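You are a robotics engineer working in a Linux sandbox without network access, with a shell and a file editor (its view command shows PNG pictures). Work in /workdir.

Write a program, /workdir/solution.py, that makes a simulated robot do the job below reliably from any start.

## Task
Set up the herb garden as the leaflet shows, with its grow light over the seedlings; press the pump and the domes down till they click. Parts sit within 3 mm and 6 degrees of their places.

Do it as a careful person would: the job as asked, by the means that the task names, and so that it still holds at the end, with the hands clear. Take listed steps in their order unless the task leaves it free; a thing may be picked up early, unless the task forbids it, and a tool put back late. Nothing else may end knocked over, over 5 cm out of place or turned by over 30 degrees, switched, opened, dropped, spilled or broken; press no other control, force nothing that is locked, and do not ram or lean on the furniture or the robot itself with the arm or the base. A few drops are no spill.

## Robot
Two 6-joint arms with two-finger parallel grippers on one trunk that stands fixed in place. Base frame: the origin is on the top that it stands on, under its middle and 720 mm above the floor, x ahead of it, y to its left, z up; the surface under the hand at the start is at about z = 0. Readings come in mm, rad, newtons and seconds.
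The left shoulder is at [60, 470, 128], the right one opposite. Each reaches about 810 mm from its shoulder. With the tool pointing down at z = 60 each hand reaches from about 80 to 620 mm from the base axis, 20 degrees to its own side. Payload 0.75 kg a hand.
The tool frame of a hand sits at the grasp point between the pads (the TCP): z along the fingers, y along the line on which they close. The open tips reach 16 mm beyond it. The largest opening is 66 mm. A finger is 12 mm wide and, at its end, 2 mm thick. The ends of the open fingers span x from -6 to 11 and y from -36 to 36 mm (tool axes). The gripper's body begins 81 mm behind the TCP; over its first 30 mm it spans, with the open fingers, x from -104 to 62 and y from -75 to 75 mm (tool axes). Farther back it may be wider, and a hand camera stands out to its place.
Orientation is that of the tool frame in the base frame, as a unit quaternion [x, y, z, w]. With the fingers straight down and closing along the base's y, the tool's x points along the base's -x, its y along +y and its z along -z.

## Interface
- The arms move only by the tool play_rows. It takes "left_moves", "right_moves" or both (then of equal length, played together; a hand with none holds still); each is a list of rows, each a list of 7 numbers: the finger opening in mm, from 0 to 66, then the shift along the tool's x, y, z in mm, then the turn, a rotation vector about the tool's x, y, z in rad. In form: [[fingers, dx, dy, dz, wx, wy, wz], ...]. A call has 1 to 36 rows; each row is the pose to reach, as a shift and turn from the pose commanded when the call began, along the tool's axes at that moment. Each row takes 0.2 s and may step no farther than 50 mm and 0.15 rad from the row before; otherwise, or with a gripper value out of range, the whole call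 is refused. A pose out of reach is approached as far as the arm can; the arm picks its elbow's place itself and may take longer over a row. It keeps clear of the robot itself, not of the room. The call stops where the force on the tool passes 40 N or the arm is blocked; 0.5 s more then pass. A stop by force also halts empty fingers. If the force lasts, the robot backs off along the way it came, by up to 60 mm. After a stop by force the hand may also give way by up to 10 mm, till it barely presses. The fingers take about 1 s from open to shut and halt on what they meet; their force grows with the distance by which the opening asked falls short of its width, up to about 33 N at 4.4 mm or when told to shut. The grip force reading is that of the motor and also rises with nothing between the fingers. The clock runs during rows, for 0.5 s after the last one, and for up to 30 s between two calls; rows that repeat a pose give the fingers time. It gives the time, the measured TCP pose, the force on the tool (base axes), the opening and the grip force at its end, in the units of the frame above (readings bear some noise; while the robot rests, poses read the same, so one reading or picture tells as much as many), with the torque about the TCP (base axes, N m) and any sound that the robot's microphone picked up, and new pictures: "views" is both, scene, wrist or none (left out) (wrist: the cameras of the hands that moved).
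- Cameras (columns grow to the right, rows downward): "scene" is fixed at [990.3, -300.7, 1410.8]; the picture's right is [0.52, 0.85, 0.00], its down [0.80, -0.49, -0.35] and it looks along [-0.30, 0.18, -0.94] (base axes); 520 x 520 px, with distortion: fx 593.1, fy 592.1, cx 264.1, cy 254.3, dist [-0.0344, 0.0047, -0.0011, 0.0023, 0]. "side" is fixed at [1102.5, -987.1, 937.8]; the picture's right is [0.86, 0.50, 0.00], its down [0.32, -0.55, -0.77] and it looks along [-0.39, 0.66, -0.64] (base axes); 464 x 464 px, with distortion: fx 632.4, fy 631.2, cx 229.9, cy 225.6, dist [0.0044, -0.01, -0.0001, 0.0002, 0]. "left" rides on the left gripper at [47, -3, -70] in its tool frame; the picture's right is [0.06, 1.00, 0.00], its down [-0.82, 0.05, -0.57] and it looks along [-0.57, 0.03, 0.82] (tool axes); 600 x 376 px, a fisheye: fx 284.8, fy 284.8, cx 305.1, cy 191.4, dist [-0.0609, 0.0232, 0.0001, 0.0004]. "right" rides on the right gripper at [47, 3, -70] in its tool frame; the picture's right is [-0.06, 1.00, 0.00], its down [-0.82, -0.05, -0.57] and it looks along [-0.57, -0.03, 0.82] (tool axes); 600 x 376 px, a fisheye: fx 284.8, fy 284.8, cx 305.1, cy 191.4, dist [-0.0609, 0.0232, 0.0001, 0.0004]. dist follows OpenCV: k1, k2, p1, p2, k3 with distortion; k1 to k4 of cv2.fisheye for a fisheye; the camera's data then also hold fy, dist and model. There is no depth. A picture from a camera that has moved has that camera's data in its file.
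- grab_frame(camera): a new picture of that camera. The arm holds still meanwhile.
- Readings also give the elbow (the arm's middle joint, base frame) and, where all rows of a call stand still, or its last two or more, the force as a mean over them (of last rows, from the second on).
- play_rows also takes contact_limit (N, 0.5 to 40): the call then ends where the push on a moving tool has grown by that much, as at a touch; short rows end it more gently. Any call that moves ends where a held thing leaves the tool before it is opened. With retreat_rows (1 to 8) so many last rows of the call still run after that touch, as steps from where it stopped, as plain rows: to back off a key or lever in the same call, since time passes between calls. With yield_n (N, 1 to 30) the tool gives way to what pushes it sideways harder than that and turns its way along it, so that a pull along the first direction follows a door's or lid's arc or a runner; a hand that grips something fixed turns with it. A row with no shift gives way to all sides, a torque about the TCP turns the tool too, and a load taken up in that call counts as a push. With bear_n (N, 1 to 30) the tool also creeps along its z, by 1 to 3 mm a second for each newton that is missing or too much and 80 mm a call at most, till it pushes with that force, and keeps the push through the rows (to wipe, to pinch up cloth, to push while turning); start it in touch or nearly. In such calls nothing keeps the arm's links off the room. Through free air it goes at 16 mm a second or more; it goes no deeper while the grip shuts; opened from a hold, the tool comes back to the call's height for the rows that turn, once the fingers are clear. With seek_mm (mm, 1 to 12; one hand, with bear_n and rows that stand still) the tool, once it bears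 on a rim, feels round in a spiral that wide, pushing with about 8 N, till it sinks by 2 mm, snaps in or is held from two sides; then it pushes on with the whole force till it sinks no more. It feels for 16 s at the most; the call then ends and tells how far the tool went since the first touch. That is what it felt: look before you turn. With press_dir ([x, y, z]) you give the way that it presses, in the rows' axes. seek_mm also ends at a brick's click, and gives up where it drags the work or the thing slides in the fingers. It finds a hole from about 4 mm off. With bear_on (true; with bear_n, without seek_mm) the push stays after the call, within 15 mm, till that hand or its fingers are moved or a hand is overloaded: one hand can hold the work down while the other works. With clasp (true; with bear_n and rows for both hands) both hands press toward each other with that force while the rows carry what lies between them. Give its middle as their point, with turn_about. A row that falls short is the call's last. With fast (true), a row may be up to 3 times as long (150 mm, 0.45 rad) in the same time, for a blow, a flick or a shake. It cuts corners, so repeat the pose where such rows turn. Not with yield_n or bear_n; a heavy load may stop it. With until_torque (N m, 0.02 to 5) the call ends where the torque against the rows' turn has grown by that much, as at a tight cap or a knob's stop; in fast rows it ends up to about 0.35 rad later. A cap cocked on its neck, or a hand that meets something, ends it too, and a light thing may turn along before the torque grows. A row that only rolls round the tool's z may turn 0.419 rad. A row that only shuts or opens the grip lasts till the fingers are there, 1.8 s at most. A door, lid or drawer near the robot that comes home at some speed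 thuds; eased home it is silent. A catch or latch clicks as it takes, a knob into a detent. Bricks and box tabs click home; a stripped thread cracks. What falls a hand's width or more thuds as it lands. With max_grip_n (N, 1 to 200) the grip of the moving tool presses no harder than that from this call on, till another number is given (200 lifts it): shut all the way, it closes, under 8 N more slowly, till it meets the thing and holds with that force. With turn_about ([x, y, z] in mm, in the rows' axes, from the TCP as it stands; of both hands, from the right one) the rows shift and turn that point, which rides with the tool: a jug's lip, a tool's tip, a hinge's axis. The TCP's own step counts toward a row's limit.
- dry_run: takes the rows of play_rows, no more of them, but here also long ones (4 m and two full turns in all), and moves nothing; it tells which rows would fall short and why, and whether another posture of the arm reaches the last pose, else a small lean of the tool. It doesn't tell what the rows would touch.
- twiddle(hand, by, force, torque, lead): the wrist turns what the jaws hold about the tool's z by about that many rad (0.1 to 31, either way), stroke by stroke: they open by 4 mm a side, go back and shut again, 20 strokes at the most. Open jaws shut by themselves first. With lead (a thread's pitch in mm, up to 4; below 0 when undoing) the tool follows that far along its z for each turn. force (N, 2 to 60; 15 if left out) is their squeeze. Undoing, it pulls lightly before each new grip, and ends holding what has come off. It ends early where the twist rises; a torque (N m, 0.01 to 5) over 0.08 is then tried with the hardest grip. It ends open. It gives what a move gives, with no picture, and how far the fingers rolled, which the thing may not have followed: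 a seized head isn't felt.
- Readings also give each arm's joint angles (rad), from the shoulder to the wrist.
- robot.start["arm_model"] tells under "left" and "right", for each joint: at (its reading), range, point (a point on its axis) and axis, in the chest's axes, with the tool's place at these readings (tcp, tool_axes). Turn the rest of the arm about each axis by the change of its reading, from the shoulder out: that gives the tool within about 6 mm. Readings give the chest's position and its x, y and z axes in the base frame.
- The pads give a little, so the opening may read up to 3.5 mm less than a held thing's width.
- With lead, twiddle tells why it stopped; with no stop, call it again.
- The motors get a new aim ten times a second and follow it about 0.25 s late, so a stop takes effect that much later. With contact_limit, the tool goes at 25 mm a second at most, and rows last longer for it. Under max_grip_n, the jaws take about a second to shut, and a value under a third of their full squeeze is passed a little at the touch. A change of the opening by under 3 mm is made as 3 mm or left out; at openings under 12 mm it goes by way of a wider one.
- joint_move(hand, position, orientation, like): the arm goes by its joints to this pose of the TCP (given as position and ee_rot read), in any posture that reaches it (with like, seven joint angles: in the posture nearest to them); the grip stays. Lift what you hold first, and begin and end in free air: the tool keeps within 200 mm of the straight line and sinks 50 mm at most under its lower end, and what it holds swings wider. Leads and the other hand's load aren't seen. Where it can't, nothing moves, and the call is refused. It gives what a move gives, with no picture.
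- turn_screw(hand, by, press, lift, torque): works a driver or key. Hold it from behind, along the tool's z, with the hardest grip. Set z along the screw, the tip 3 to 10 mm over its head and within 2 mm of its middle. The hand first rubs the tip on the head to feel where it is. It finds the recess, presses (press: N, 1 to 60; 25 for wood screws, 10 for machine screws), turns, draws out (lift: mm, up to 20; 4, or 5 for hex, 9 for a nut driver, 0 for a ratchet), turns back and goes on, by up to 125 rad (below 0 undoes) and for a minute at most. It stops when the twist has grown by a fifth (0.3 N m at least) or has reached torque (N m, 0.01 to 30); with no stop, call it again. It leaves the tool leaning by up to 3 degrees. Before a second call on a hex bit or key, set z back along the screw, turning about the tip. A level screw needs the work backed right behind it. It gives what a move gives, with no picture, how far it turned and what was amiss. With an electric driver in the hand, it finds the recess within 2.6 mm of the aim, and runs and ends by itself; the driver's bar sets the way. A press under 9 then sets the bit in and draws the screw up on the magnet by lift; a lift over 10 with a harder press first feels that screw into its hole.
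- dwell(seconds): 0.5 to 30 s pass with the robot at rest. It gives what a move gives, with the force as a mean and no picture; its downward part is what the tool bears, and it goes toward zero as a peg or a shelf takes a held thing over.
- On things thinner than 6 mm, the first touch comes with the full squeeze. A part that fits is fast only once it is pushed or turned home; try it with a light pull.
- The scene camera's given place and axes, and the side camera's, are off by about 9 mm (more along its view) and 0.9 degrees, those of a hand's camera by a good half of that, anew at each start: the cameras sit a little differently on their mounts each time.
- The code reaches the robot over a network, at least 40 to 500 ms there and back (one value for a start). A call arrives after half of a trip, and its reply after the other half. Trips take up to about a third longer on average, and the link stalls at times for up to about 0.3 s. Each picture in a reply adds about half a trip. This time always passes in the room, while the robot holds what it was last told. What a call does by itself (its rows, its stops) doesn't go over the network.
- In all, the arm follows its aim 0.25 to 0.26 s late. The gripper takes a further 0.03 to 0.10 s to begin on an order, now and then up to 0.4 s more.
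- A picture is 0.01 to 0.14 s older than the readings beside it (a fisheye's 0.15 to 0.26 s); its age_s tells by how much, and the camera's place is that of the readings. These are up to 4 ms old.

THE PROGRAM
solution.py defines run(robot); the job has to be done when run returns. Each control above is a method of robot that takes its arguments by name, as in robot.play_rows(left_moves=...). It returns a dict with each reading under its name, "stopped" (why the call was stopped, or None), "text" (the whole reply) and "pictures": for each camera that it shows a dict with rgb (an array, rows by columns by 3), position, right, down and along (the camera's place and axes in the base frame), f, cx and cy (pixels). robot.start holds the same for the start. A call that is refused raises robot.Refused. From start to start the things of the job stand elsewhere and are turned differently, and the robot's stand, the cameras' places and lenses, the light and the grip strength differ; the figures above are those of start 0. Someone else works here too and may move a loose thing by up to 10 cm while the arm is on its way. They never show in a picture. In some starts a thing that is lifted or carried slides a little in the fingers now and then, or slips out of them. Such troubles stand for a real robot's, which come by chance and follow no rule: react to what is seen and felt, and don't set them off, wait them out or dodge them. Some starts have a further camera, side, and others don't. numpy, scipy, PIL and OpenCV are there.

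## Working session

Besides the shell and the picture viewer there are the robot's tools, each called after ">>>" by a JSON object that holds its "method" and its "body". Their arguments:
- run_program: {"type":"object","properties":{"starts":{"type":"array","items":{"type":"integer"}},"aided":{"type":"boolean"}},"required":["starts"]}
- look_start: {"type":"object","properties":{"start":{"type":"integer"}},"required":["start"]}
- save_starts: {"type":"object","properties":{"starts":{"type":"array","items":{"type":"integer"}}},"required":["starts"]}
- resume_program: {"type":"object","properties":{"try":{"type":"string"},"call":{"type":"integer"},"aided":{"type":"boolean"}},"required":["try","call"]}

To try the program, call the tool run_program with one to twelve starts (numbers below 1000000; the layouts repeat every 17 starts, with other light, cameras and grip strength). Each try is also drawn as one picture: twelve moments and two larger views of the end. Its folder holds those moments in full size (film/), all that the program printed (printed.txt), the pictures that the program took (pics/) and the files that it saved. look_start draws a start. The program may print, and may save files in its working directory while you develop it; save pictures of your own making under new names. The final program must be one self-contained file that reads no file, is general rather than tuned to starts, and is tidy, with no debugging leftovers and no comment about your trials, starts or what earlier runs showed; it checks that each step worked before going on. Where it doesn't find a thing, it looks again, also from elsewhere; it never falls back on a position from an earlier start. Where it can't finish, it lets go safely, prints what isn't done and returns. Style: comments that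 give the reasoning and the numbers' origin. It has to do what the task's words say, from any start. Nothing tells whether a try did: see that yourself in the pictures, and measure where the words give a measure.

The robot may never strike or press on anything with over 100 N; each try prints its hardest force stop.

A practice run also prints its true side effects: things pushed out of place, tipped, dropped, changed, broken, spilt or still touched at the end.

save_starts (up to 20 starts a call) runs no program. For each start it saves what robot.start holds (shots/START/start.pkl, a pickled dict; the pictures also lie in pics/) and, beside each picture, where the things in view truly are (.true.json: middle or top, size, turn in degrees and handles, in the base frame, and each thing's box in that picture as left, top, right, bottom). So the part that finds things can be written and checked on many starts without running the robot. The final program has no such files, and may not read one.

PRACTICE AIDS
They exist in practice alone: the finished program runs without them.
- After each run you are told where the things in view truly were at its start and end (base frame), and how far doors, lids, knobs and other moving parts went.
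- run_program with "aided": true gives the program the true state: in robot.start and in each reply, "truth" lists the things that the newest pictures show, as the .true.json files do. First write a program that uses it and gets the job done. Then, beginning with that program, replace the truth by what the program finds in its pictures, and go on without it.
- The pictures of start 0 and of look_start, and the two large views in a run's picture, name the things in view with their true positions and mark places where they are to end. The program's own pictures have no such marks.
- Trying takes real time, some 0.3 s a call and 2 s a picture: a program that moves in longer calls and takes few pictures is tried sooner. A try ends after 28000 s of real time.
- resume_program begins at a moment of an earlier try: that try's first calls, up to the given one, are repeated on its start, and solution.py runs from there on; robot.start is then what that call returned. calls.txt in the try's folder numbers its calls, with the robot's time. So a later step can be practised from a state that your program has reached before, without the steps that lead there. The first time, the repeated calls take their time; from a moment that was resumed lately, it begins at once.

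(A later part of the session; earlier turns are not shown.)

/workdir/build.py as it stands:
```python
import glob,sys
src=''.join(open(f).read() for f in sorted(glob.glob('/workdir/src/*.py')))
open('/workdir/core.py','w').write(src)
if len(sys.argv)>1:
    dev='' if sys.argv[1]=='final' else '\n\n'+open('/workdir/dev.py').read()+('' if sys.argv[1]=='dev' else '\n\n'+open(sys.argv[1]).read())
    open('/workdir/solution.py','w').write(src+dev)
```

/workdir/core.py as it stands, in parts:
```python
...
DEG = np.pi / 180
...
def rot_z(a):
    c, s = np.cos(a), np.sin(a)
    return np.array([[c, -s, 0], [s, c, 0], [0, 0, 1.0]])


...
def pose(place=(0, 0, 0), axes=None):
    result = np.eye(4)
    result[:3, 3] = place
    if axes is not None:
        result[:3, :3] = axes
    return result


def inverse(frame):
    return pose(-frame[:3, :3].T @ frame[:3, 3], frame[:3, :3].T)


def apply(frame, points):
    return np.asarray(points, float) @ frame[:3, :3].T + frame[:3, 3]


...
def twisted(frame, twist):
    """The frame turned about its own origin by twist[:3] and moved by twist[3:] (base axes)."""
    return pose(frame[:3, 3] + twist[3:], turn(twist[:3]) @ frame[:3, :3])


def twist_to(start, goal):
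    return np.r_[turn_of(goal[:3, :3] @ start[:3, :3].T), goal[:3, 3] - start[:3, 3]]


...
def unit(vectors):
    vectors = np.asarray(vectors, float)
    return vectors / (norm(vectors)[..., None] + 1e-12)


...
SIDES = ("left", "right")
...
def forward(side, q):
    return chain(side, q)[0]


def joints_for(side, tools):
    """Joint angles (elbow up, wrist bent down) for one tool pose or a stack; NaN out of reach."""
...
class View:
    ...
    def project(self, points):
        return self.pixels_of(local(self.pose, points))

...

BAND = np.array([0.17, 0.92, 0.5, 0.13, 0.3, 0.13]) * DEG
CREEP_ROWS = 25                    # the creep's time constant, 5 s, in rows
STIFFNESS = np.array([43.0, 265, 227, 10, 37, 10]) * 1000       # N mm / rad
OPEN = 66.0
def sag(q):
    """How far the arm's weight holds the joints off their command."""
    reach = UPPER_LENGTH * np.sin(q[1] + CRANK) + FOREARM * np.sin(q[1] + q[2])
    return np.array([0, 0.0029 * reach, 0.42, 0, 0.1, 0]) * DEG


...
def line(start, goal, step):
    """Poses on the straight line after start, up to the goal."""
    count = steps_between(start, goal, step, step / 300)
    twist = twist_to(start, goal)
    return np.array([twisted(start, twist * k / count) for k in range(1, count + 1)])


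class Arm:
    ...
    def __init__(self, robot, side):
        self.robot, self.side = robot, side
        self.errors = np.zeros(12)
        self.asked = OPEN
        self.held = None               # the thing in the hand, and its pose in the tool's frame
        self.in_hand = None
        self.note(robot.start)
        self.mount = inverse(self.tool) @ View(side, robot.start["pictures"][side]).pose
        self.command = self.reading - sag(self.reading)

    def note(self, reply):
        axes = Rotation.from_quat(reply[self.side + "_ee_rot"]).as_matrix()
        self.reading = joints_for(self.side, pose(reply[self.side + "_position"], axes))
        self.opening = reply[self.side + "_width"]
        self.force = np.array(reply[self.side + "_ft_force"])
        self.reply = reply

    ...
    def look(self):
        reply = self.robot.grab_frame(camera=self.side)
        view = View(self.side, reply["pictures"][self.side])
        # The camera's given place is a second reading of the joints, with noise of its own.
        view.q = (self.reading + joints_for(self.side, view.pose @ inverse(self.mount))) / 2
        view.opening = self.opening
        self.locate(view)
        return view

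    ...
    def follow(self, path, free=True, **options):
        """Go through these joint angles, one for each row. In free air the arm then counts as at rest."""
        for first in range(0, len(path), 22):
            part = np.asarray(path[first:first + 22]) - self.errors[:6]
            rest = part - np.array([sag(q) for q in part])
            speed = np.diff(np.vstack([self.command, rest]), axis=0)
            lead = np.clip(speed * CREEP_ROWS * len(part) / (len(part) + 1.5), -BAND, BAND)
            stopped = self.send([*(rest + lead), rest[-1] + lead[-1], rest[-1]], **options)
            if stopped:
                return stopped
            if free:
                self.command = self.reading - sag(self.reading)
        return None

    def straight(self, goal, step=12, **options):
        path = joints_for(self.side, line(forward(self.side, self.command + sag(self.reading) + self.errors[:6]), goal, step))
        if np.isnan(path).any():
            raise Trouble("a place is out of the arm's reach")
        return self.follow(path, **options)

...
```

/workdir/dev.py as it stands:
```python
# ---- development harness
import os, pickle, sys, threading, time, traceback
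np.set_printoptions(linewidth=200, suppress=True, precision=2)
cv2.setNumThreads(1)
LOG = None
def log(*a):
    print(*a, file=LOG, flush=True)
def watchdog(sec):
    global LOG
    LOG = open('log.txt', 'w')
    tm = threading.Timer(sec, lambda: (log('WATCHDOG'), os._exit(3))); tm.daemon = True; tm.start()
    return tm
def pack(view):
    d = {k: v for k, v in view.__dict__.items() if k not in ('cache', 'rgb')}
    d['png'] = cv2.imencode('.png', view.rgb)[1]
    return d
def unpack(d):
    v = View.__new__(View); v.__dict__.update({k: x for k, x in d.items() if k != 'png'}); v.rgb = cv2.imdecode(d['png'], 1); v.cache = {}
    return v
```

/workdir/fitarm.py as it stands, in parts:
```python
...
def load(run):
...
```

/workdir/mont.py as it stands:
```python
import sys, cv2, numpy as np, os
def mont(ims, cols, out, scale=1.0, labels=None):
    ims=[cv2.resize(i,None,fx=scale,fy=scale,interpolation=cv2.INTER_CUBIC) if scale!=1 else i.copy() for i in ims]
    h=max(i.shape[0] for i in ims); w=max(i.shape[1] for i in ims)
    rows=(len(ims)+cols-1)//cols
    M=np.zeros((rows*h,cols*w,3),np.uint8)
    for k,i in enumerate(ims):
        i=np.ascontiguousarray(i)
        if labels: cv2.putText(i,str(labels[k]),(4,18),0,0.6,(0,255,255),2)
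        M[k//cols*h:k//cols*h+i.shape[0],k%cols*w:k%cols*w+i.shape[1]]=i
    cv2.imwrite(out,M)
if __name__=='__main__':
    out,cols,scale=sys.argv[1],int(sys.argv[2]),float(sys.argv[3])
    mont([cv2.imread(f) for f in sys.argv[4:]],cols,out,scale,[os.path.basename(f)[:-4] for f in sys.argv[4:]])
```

View /workdir/view/a.png

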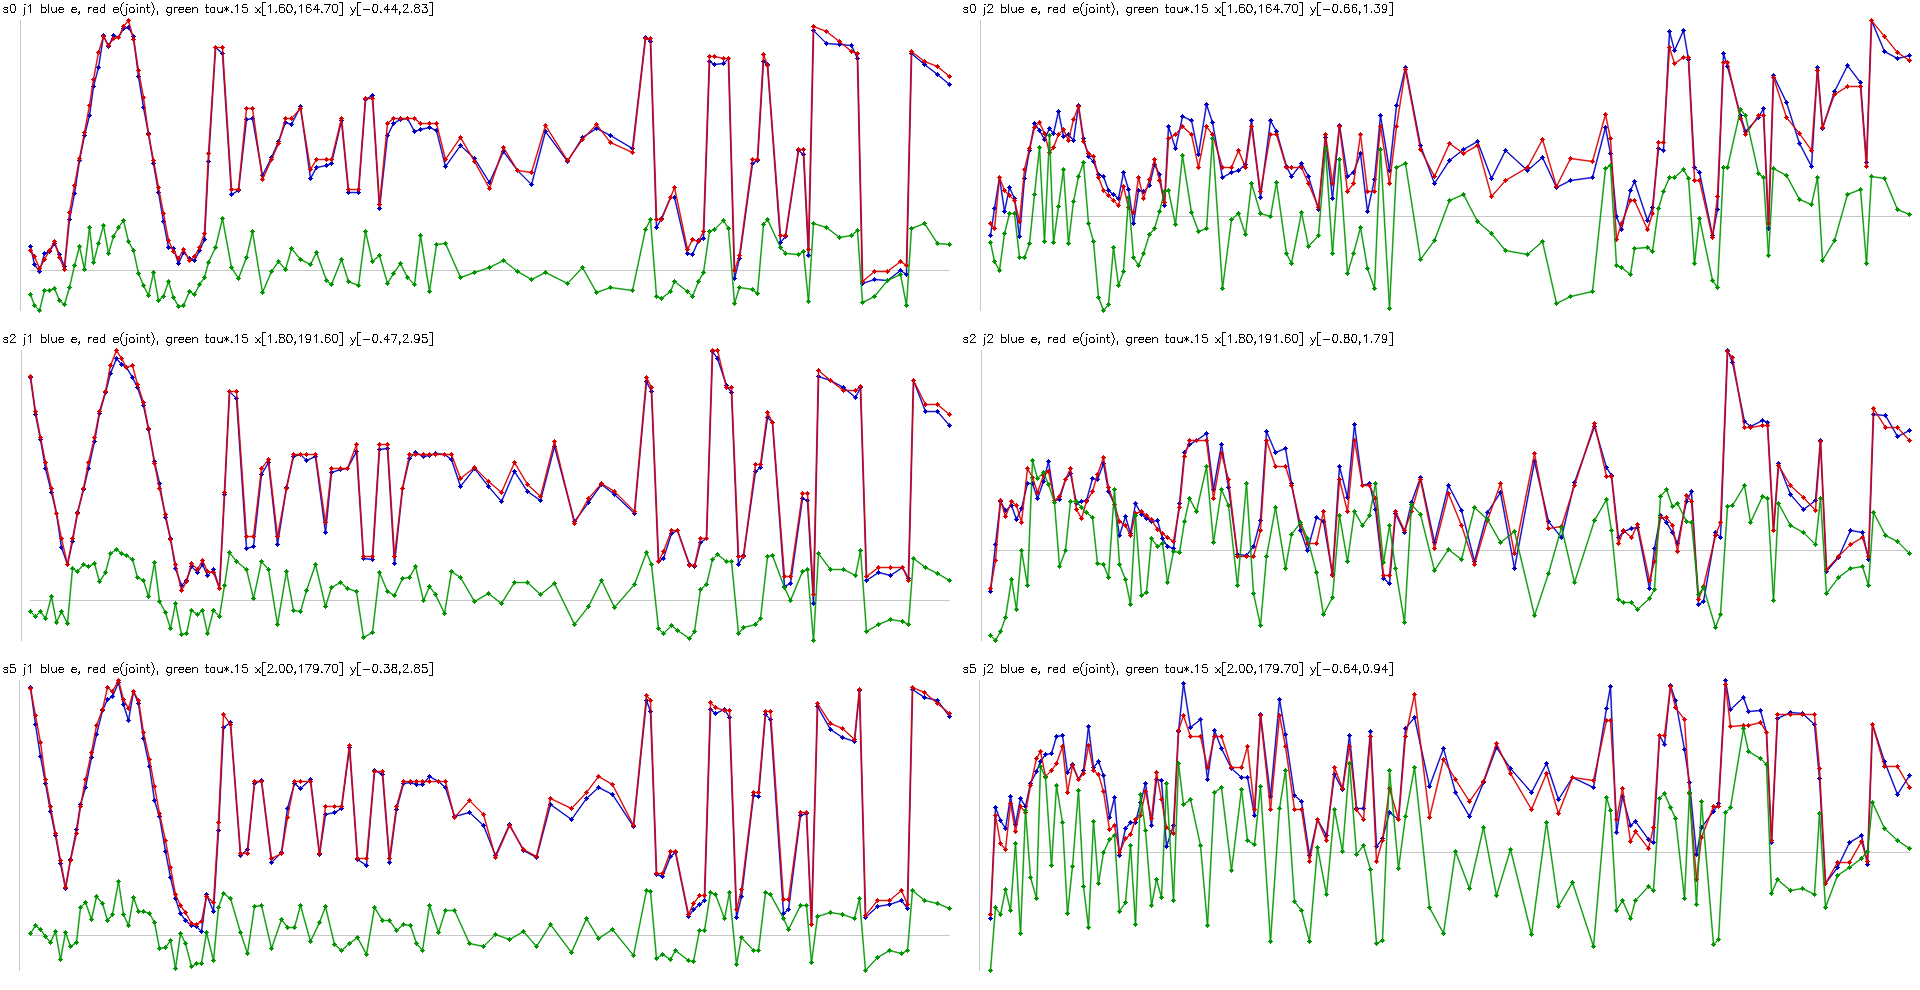

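```bash
cd /workdir && cat > /tmp/t.py <<'E'
import sys; sys.path.insert(0,'/workdir')
from core import *
import pickle
from scipy.optimize import least_squares
np.set_printoptions(linewidth=200,suppress=True,precision=3)
for run in ['runs/003_start13','runs/003_start9']:
    D,S=pickle.load(open(run+'/D.pkl','rb'))
    for s in SIDES:
        d=[x for x in D if x['s']==s]
        M=np.mean([inverse(pose(x['p'],x['R']))@pose(x['cp'],x['cR']) for x in d],0); M[:3,:3]=Rotation.from_matrix(M[:3,:3]).as_matrix()
        A=np.array([x['q'] for x in d]); B=np.array([x['t'] for x in d]); C=np.array([joints_for(s,pose(x['cp'],x['cR'])@inverse(M)) for x in d])
        print(run,s,'A-B',np.degrees((A-B).std(0)),'A-C',np.degrees((A-C).std(0)),'B-C',np.degrees((B-C).std(0)))
        for name,Q in(('joint',A),('pose',B),('cam',C),('pose+cam',(B+C)/2),('all',(A+B+C)/3),('j+p',(A+B)/2)):
            def f(e):
                G=twisted(np.eye(4),e[12:18]); out=[]
                for q,x in zip(Q,d):
                    b=G@pose(x['bp']*(1+e[18]),x['bR']); c=forward(s,q+e[:6])@twisted(M,e[6:12])
                    t=twist_to(b,c); out.append(t*([600]*3+[1]*3))
                return np.ravel(out)
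            r=least_squares(lambda e:np.r_[f(e),e*1e-2],np.zeros(19),loss='soft_l1',x_scale=[.01]*9+[1]*3+[.01]*3+[1]*3+[.01],max_nfev=12); o=f(r.x).reshape(-1,6)
            print('    %-9s'%name,1.48*np.median(np.abs(o),0)*([1/600/DEG]*3+[1]*3))
E
OMP_NUM_THREADS=1 python3 /tmp/t.py
```

```text
runs/003_start13 left A-B [0.043 0.044 0.069 0.086 0.083 0.084] A-C [0.044 0.06  0.08  0.077 0.061 0.064] B-C [0.037 0.057 0.095 0.064 0.072 0.075]
    joint     [0.045 0.056 0.057 0.341 0.394 0.527]
    pose      [0.051 0.055 0.068 0.276 0.313 0.609]
    cam       [0.029 0.022 0.034 0.297 0.242 0.483]
    pose+cam  [0.036 0.028 0.05  0.318 0.245 0.509]
    all       [0.034 0.037 0.051 0.272 0.22  0.508]
    j+p       [0.044 0.048 0.062 0.237 0.269 0.513]
runs/003_start13 right A-B [0.041 0.06  0.091 0.093 0.088 0.081] A-C [0.057 0.121 0.216 0.068 0.111 0.075] B-C [0.058 0.102 0.195 0.083 0.101 0.104]
    joint     [0.058 0.06  0.049 0.382 0.467 0.822]
    pose      [0.048 0.052 0.074 0.462 0.377 0.601]
    cam       [0.038 0.027 0.035 0.473 0.396 0.464]
    pose+cam  [0.04  0.035 0.046 0.447 0.393 0.496]
    all       [0.043 0.032 0.039 0.473 0.373 0.636]
    j+p       [0.046 0.045 0.047 0.433 0.438 0.704]
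runs/003_start9 left A-B [0.046 0.054 0.081 0.086 0.081 0.088] A-C [0.062 0.168 0.319 0.065 0.168 0.088] B-C [0.059 0.157 0.309 0.097 0.175 0.119]
    joint     [0.063 0.057 0.079 0.423 0.363 0.684]
    pose      [0.05  0.061 0.081 0.311 0.324 0.579]
    cam       [0.039 0.028 0.04  0.379 0.381 0.584]
    pose+cam  [0.049 0.038 0.049 0.361 0.294 0.55 ]
    all       [0.047 0.043 0.051 0.347 0.319 0.554]
    j+p       [0.054 0.053 0.067 0.367 0.317 0.571]
runs/003_start9 right A-B [0.046 0.05  0.097 0.084 0.088 0.081] A-C [0.067 0.15  0.301 0.093 0.175 0.091] B-C [0.056 0.137 0.26  0.075 0.145 0.099]
    joint     [0.054 0.081 0.071 0.45  0.354 0.488]
    pose      [0.063 0.078 0.083 0.3   0.293 0.367]
    cam       [0.039 0.044 0.046 0.251 0.392 0.339]
    pose+cam  [0.049 0.052 0.058 0.244 0.308 0.351]
    all       [0.037 0.059 0.05  0.301 0.332 0.43 ]
    j+p       [0.035 0.064 0.057 0.341 0.287 0.411]
```

```bash
cd /workdir && python3 - <<'E'
import re
s=open('src/40_arm.py').read()
s=s.replace('''BAND = np.array([0.17, 0.92, 0.5, 0.13, 0.3, 0.13]) * DEG
CREEP_ROWS = 25                    # the creep's time constant, 5 s, in rows
''','''BAND = np.array([0.12, 1.15, 0.45, 0.12, 0.25, 0.1]) * DEG
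CREEP_ROWS = np.array([25, 100, 7, 10, 7, 15])                  # the creep's time constants, in rows
''').replace("[0, 0.0029 * reach, 0.42, 0, 0.1, 0]","[0, 0.004 * (reach - 115), 0.45, 0, 0.03, 0]")
s=s.replace('''        self.reading = joints_for(self.side, pose(reply[self.side + "_position"], axes))
''','''        mirror = -1 if self.side == "left" else 1
        angles = np.delete(reply[self.side + "_joint angles"], 2) * [mirror, 1, 1, mirror, 1, mirror]
        # Pose and joint angles each bear their own noise, so their mean is the better reading.
        from_pose = joints_for(self.side, pose(reply[self.side + "_position"], axes))
        self.reading = np.where(np.abs(from_pose - angles) < DEG, (from_pose + angles) / 2, angles)
''')
s=s.replace('''        # The camera's given place is a second reading of the joints, with noise of its own.
        view.q = (self.reading + joints_for(self.side, view.pose @ inverse(self.mount))) / 2
        view.opening = self.opening
''','''        view.q, view.opening = self.reading, self.opening
''')
s=s.replace('''            speed = np.diff(np.vstack([self.command, rest]), axis=0)
''','''            speed = np.diff(np.vstack([self.reading, part]), axis=0)
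''').replace('''                self.command = self.reading - sag(self.reading)
        return None''','''                self.command = self.command + 0.6 * (self.reading - part[-1])
        return None''').replace("line(forward(self.side, self.command + sag(self.reading) + self.errors[:6]), goal, step)","line(self.tool, goal, step)")
open('src/40_arm.py','w').write(s)
E
python3 build.py
cat > dv.py <<'E'
from core import *
exec(open('/workdir/dev.py').read())
from mont import mont
def load(run):
    D=pickle.load(open(f'/workdir/runs/{run}/data.pkl','rb')); D['views']=[unpack(d) for d in D['shots']]; return D
def bgr(v): return np.ascontiguousarray(v.rgb[...,::-1])
E
python3 - <<'E'
from dv import *
D=load('005_start0'); V=D['views']
from collections import Counter
print(Counter(v.tag for v in V))
idx=[i for i,v in enumerate(V) if v.tag in('leaflet',)]
mont([bgr(V[i])[:260,100:500] for i in idx],3,'view/a.png',1.6,idx)
E
```

```text
Counter({'cal': 24, 'hand': 15, 'pot': 12, 'seedling': 12, 'dome': 10, 'seat': 9, 'light': 9, 'self': 9, 'deck': 8, 'pump': 6, 'leaflet': 6, 'tube': 6, 'float': 5, 'socket': 5, 'fixed': 2})
```

View /workdir/view/a.png

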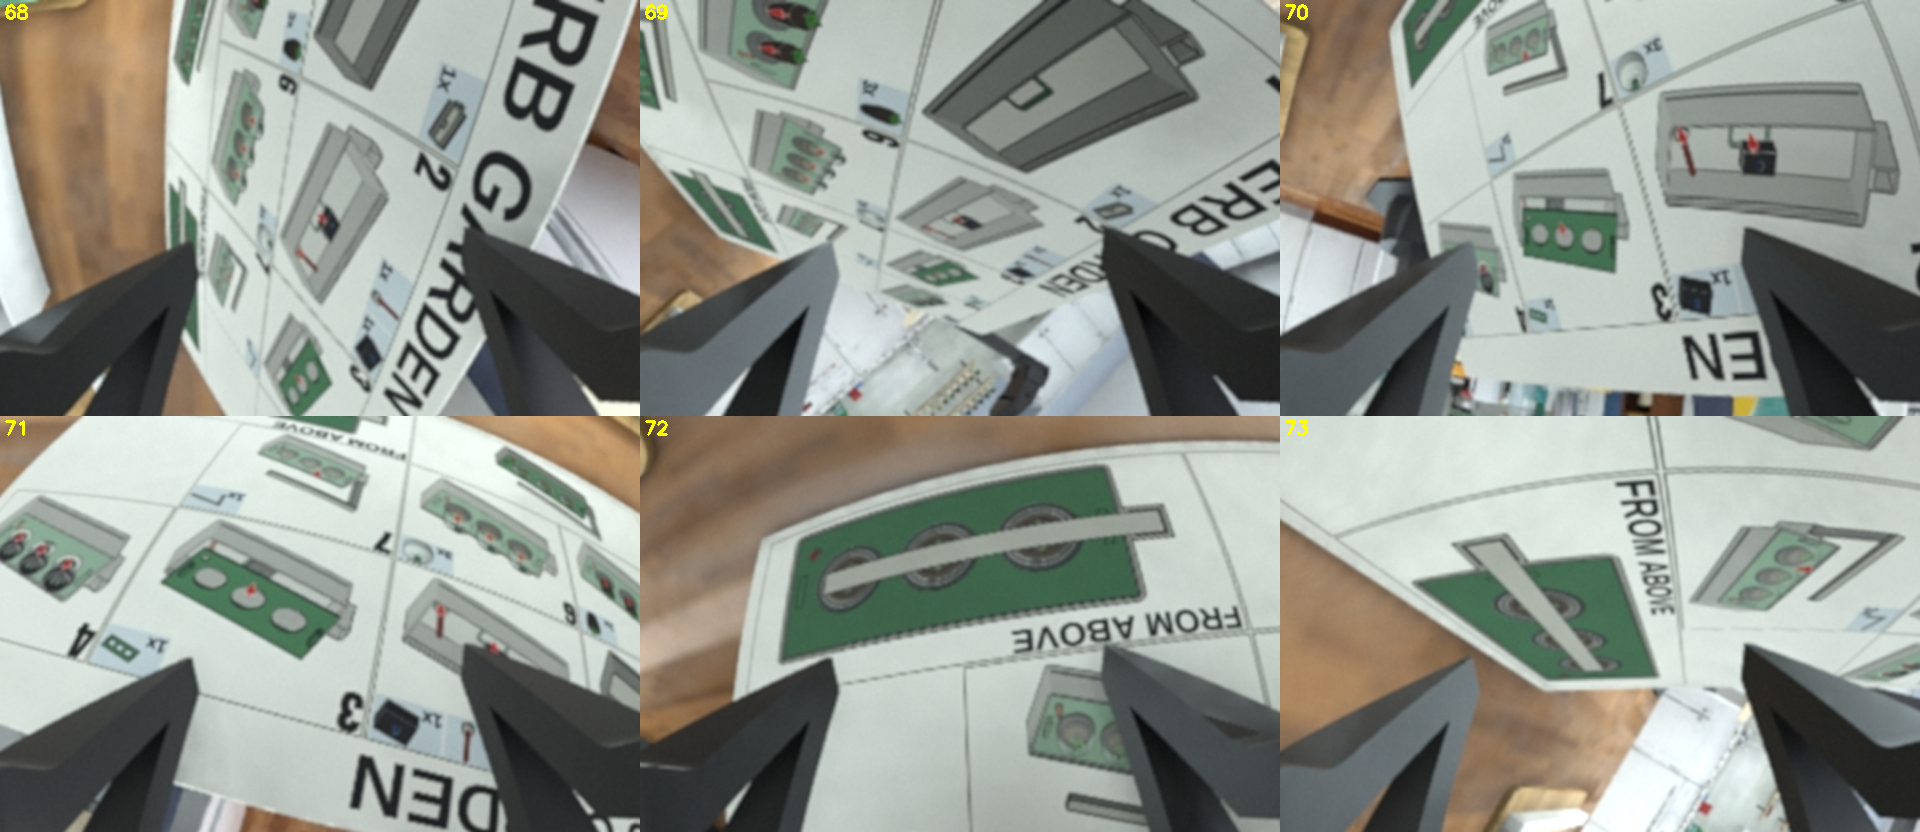

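```bash
cd /workdir && cat >> dv.py <<'E'
def plane(v,F,x0,x1,y0,y1,res,grid=10,label=True):
    """picture warped onto the xy plane of frame F; x right, y up"""
    xs=np.arange(x0,x1,1/res); ys=np.arange(y1,y0,-1/res); G=np.stack([*np.meshgrid(xs,ys),np.zeros((len(ys),len(xs)))],-1)
    p=v.project(apply(F,G)).astype(np.float32); im=cv2.remap(bgr(v),p[...,0],p[...,1],cv2.INTER_CUBIC)
    if grid:
        o=im.copy()
        for x in np.arange(np.ceil(x0/grid)*grid,x1,grid):
            u=int(round((x-x0)*res)); o[:,min(u,o.shape[1]-1)]=(255,255,0)
            if label: cv2.putText(im,'%g'%x,(u+1,im.shape[0]-3),0,.35,(0,255,255)); cv2.putText(o,'%g'%x,(u+1,im.shape[0]-3),0,.35,(0,255,255))
        for y in np.arange(np.ceil(y0/grid)*grid,y1,grid):
            u=int(round((y1-y)*res)); o[min(u,o.shape[0]-1)]=(255,255,0)
            if label: cv2.putText(im,'%g'%y,(1,u-2),0,.35,(0,255,255)); cv2.putText(o,'%g'%y,(1,u-2),0,.35,(0,255,255))
        im=cv2.addWeighted(im,.7,o,.3,0)
    return im
def zoom(v,P,size=45,out=380,up=Z,gamma=1):
    """virtual pinhole view centred on P"""
    a=unit(v.place-P); r=unit(np.cross(up,a)); im=plane(v,pose(P,np.array([r,np.cross(a,r),a]).T),-size,size,-size,size,out/2/size,0)
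    return (255*(im/255.)**gamma).astype(np.uint8)
def T(D,name): return [t for t in D['truth'] if name in t['name']]
E
python3 - <<'E'
from dv import *
D=load('005_start0'); V=D['views']
a=bgr(V[70])[40:150,325:495][::-1,::-1]; a=(255*(a/255.)**0.55).astype(np.uint8)
b=bgr(V[68])[70:200,265:350]; b=np.rot90(b,1); b=(255*(b/255.)**0.55).astype(np.uint8)
c=bgr(V[70])[160:205,335:400][::-1,::-1]; c=(255*(c/255.)**0.55).astype(np.uint8)
mont([a,b,c],2,'view/a.png',5.5)
ims=[];L=[]
for tag,name,size in(('pump','pump',35),('float','float',60)):
    for i,v in enumerate(V):
        if v.tag==tag: ims.append(zoom(v,np.array(T(D,name)[0]['centre']),size,320,gamma=.7)); L.append(i)
for tag,name,size in(('pot','pot',42),('seedling','basil',45),('dome','dome',42)):
    for k,i in enumerate([i for i,v in enumerate(V) if v.tag==tag]):
        n=5 if tag=='dome' else 4
        if (tag=='pot' and k<4) or k%n==3: continue
        ims.append(zoom(V[i],np.array(T(D,name)[k//n]['centre']),size,320,gamma=.7)); L.append(i)
mont(ims,6,'view/b.png',1,L)
E
```

```text
(no output)
```

View /workdir/view/a.png

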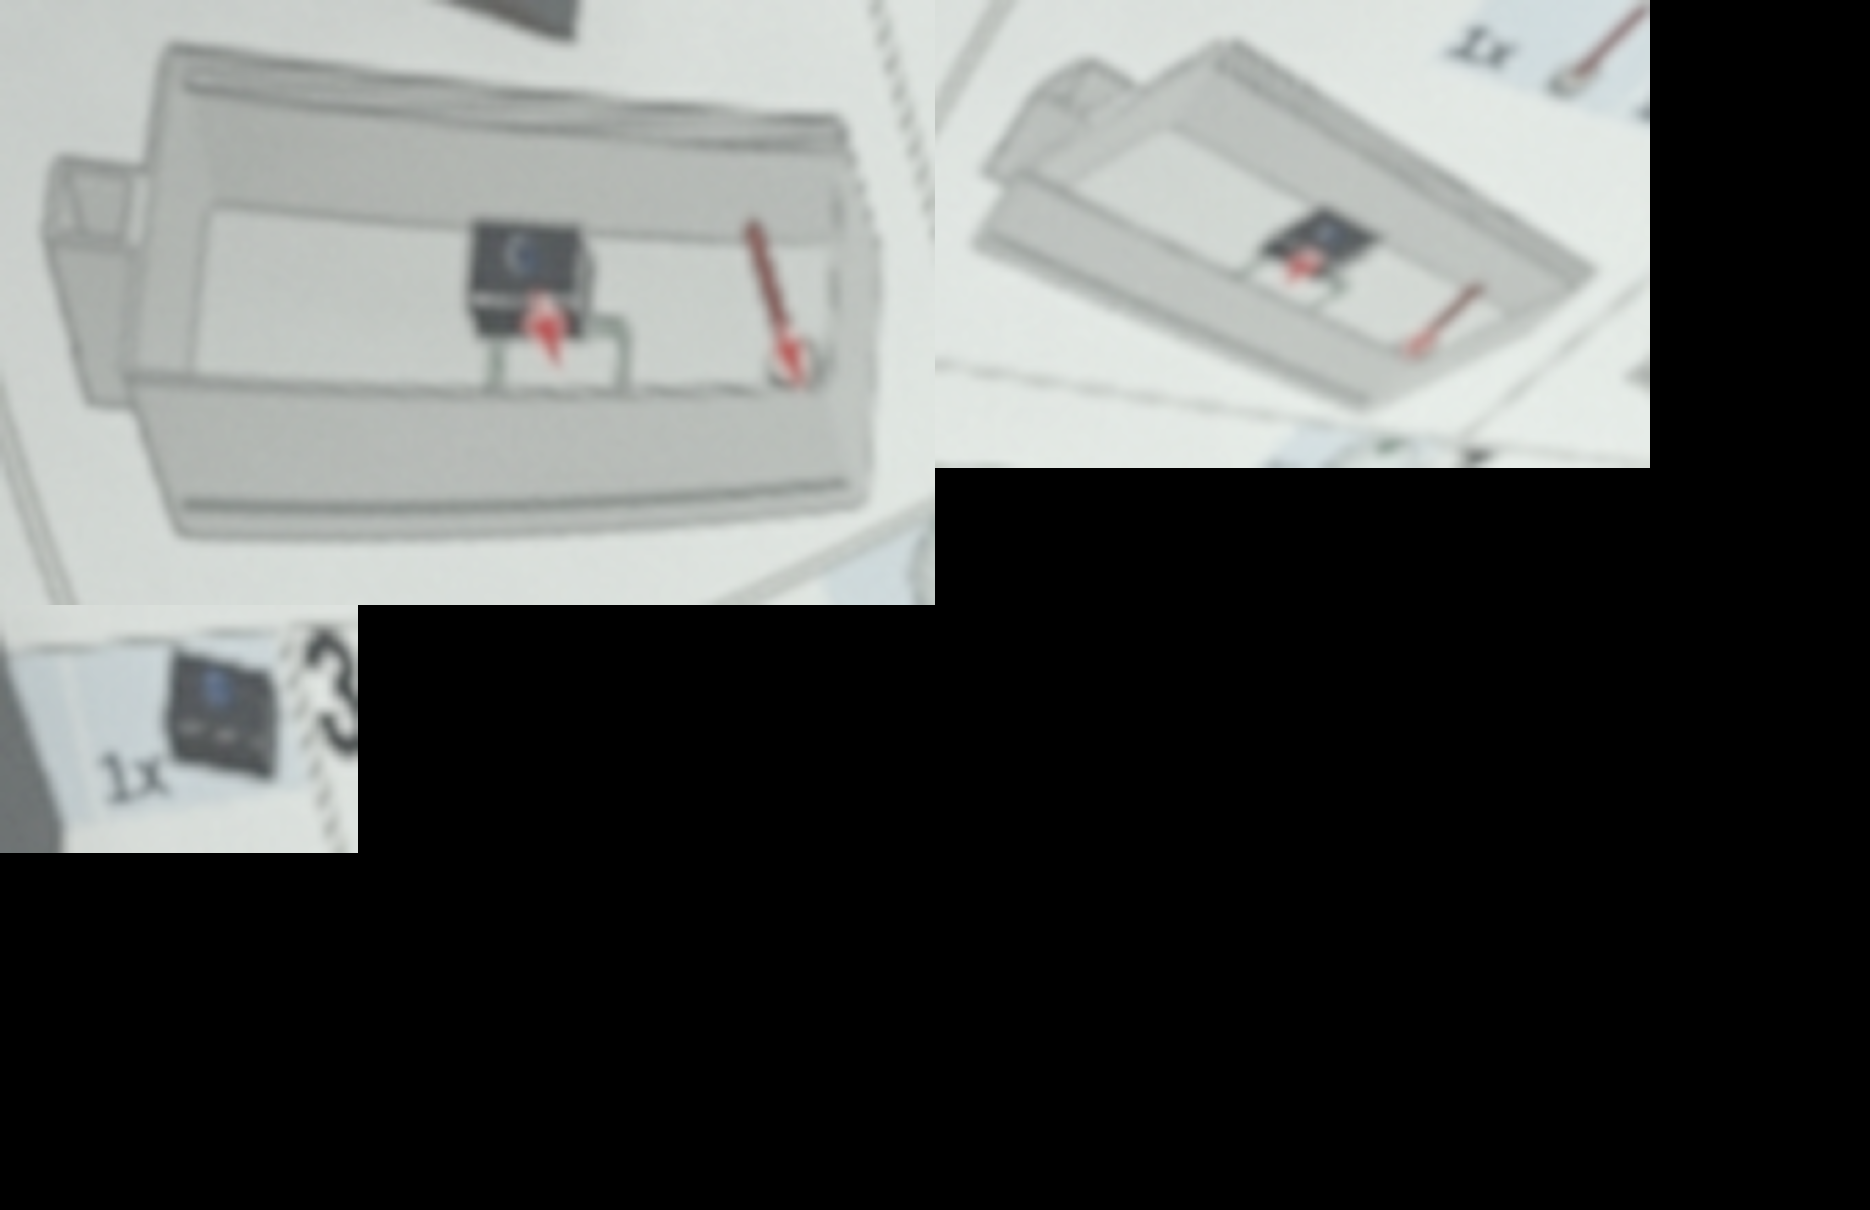

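View /workdir/view/b.png

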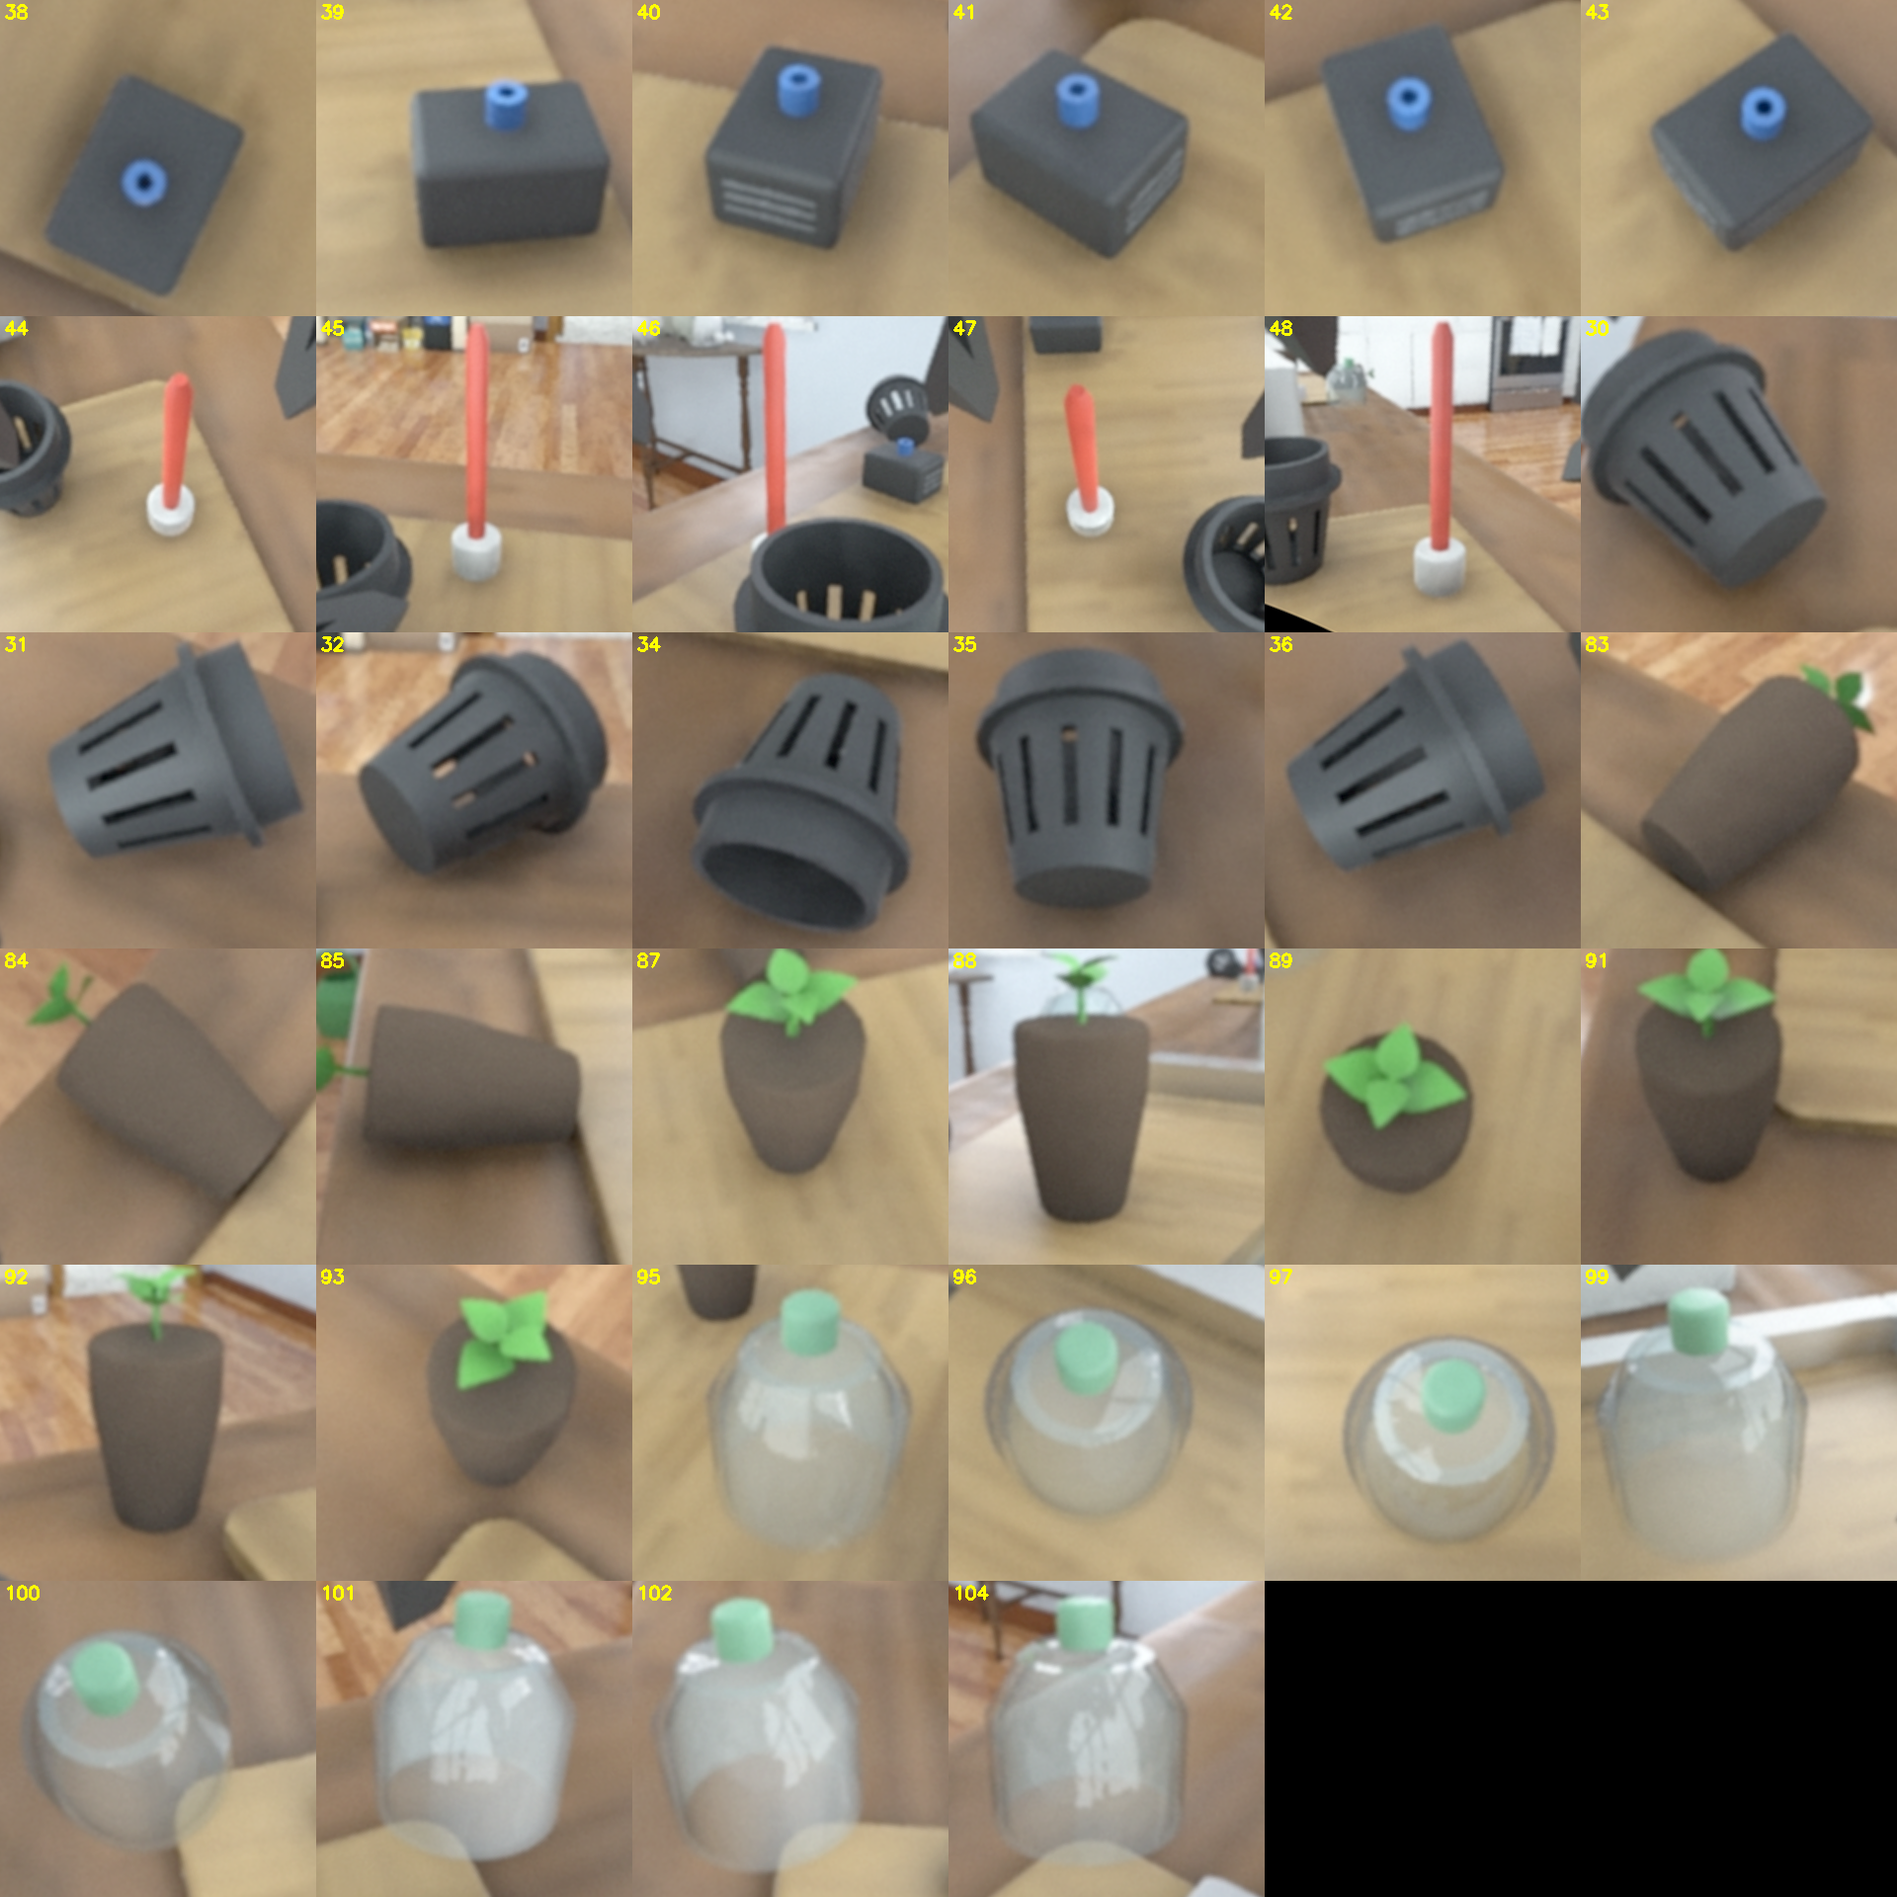

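```bash
cd /workdir && python3 - <<'E'
from dv import *
D=load('005_start0'); V=D['views']
t=T(D,'tank')[0]; Tt=pose(np.array(t['centre'])*[1,1,0],rot_z(t['yaw']*DEG))
t=T(D,'garden deck')[0]; Td=pose(t['centre'],rot_z(t['yaw']*DEG))
ims=[];L=[]
def add(tag,Ps,size,n,g=1.5):
    for k,i in enumerate([i for i,v in enumerate(V) if v.tag==tag]):
        if k in n: ims.append(zoom(V[i],Ps[k*len(Ps)//sum(v.tag==tag for v in V)],size,320,gamma=g)); L.append(i)
add('socket',[apply(Tt,[-125,0,80])],35,range(5))
add('seat',[apply(Tt,[14,0,5])],50,range(9))
add('tube',[apply(Tt,[118,-38,20])],35,range(6))
add('deck',[apply(Td,[-100,0,0]),apply(Td,[100,0,0])],60,range(8),1)
c=np.array(T(D,'light')[0]['centre'])
add('light',[c+d for d in([-100,-110,0],[100,-110,0],[-100,110,0])],45,[0,1,3,4,5,6,7,8])
mont(ims,6,'view/b.png',1,L)
E
```

```text
(no output)
```

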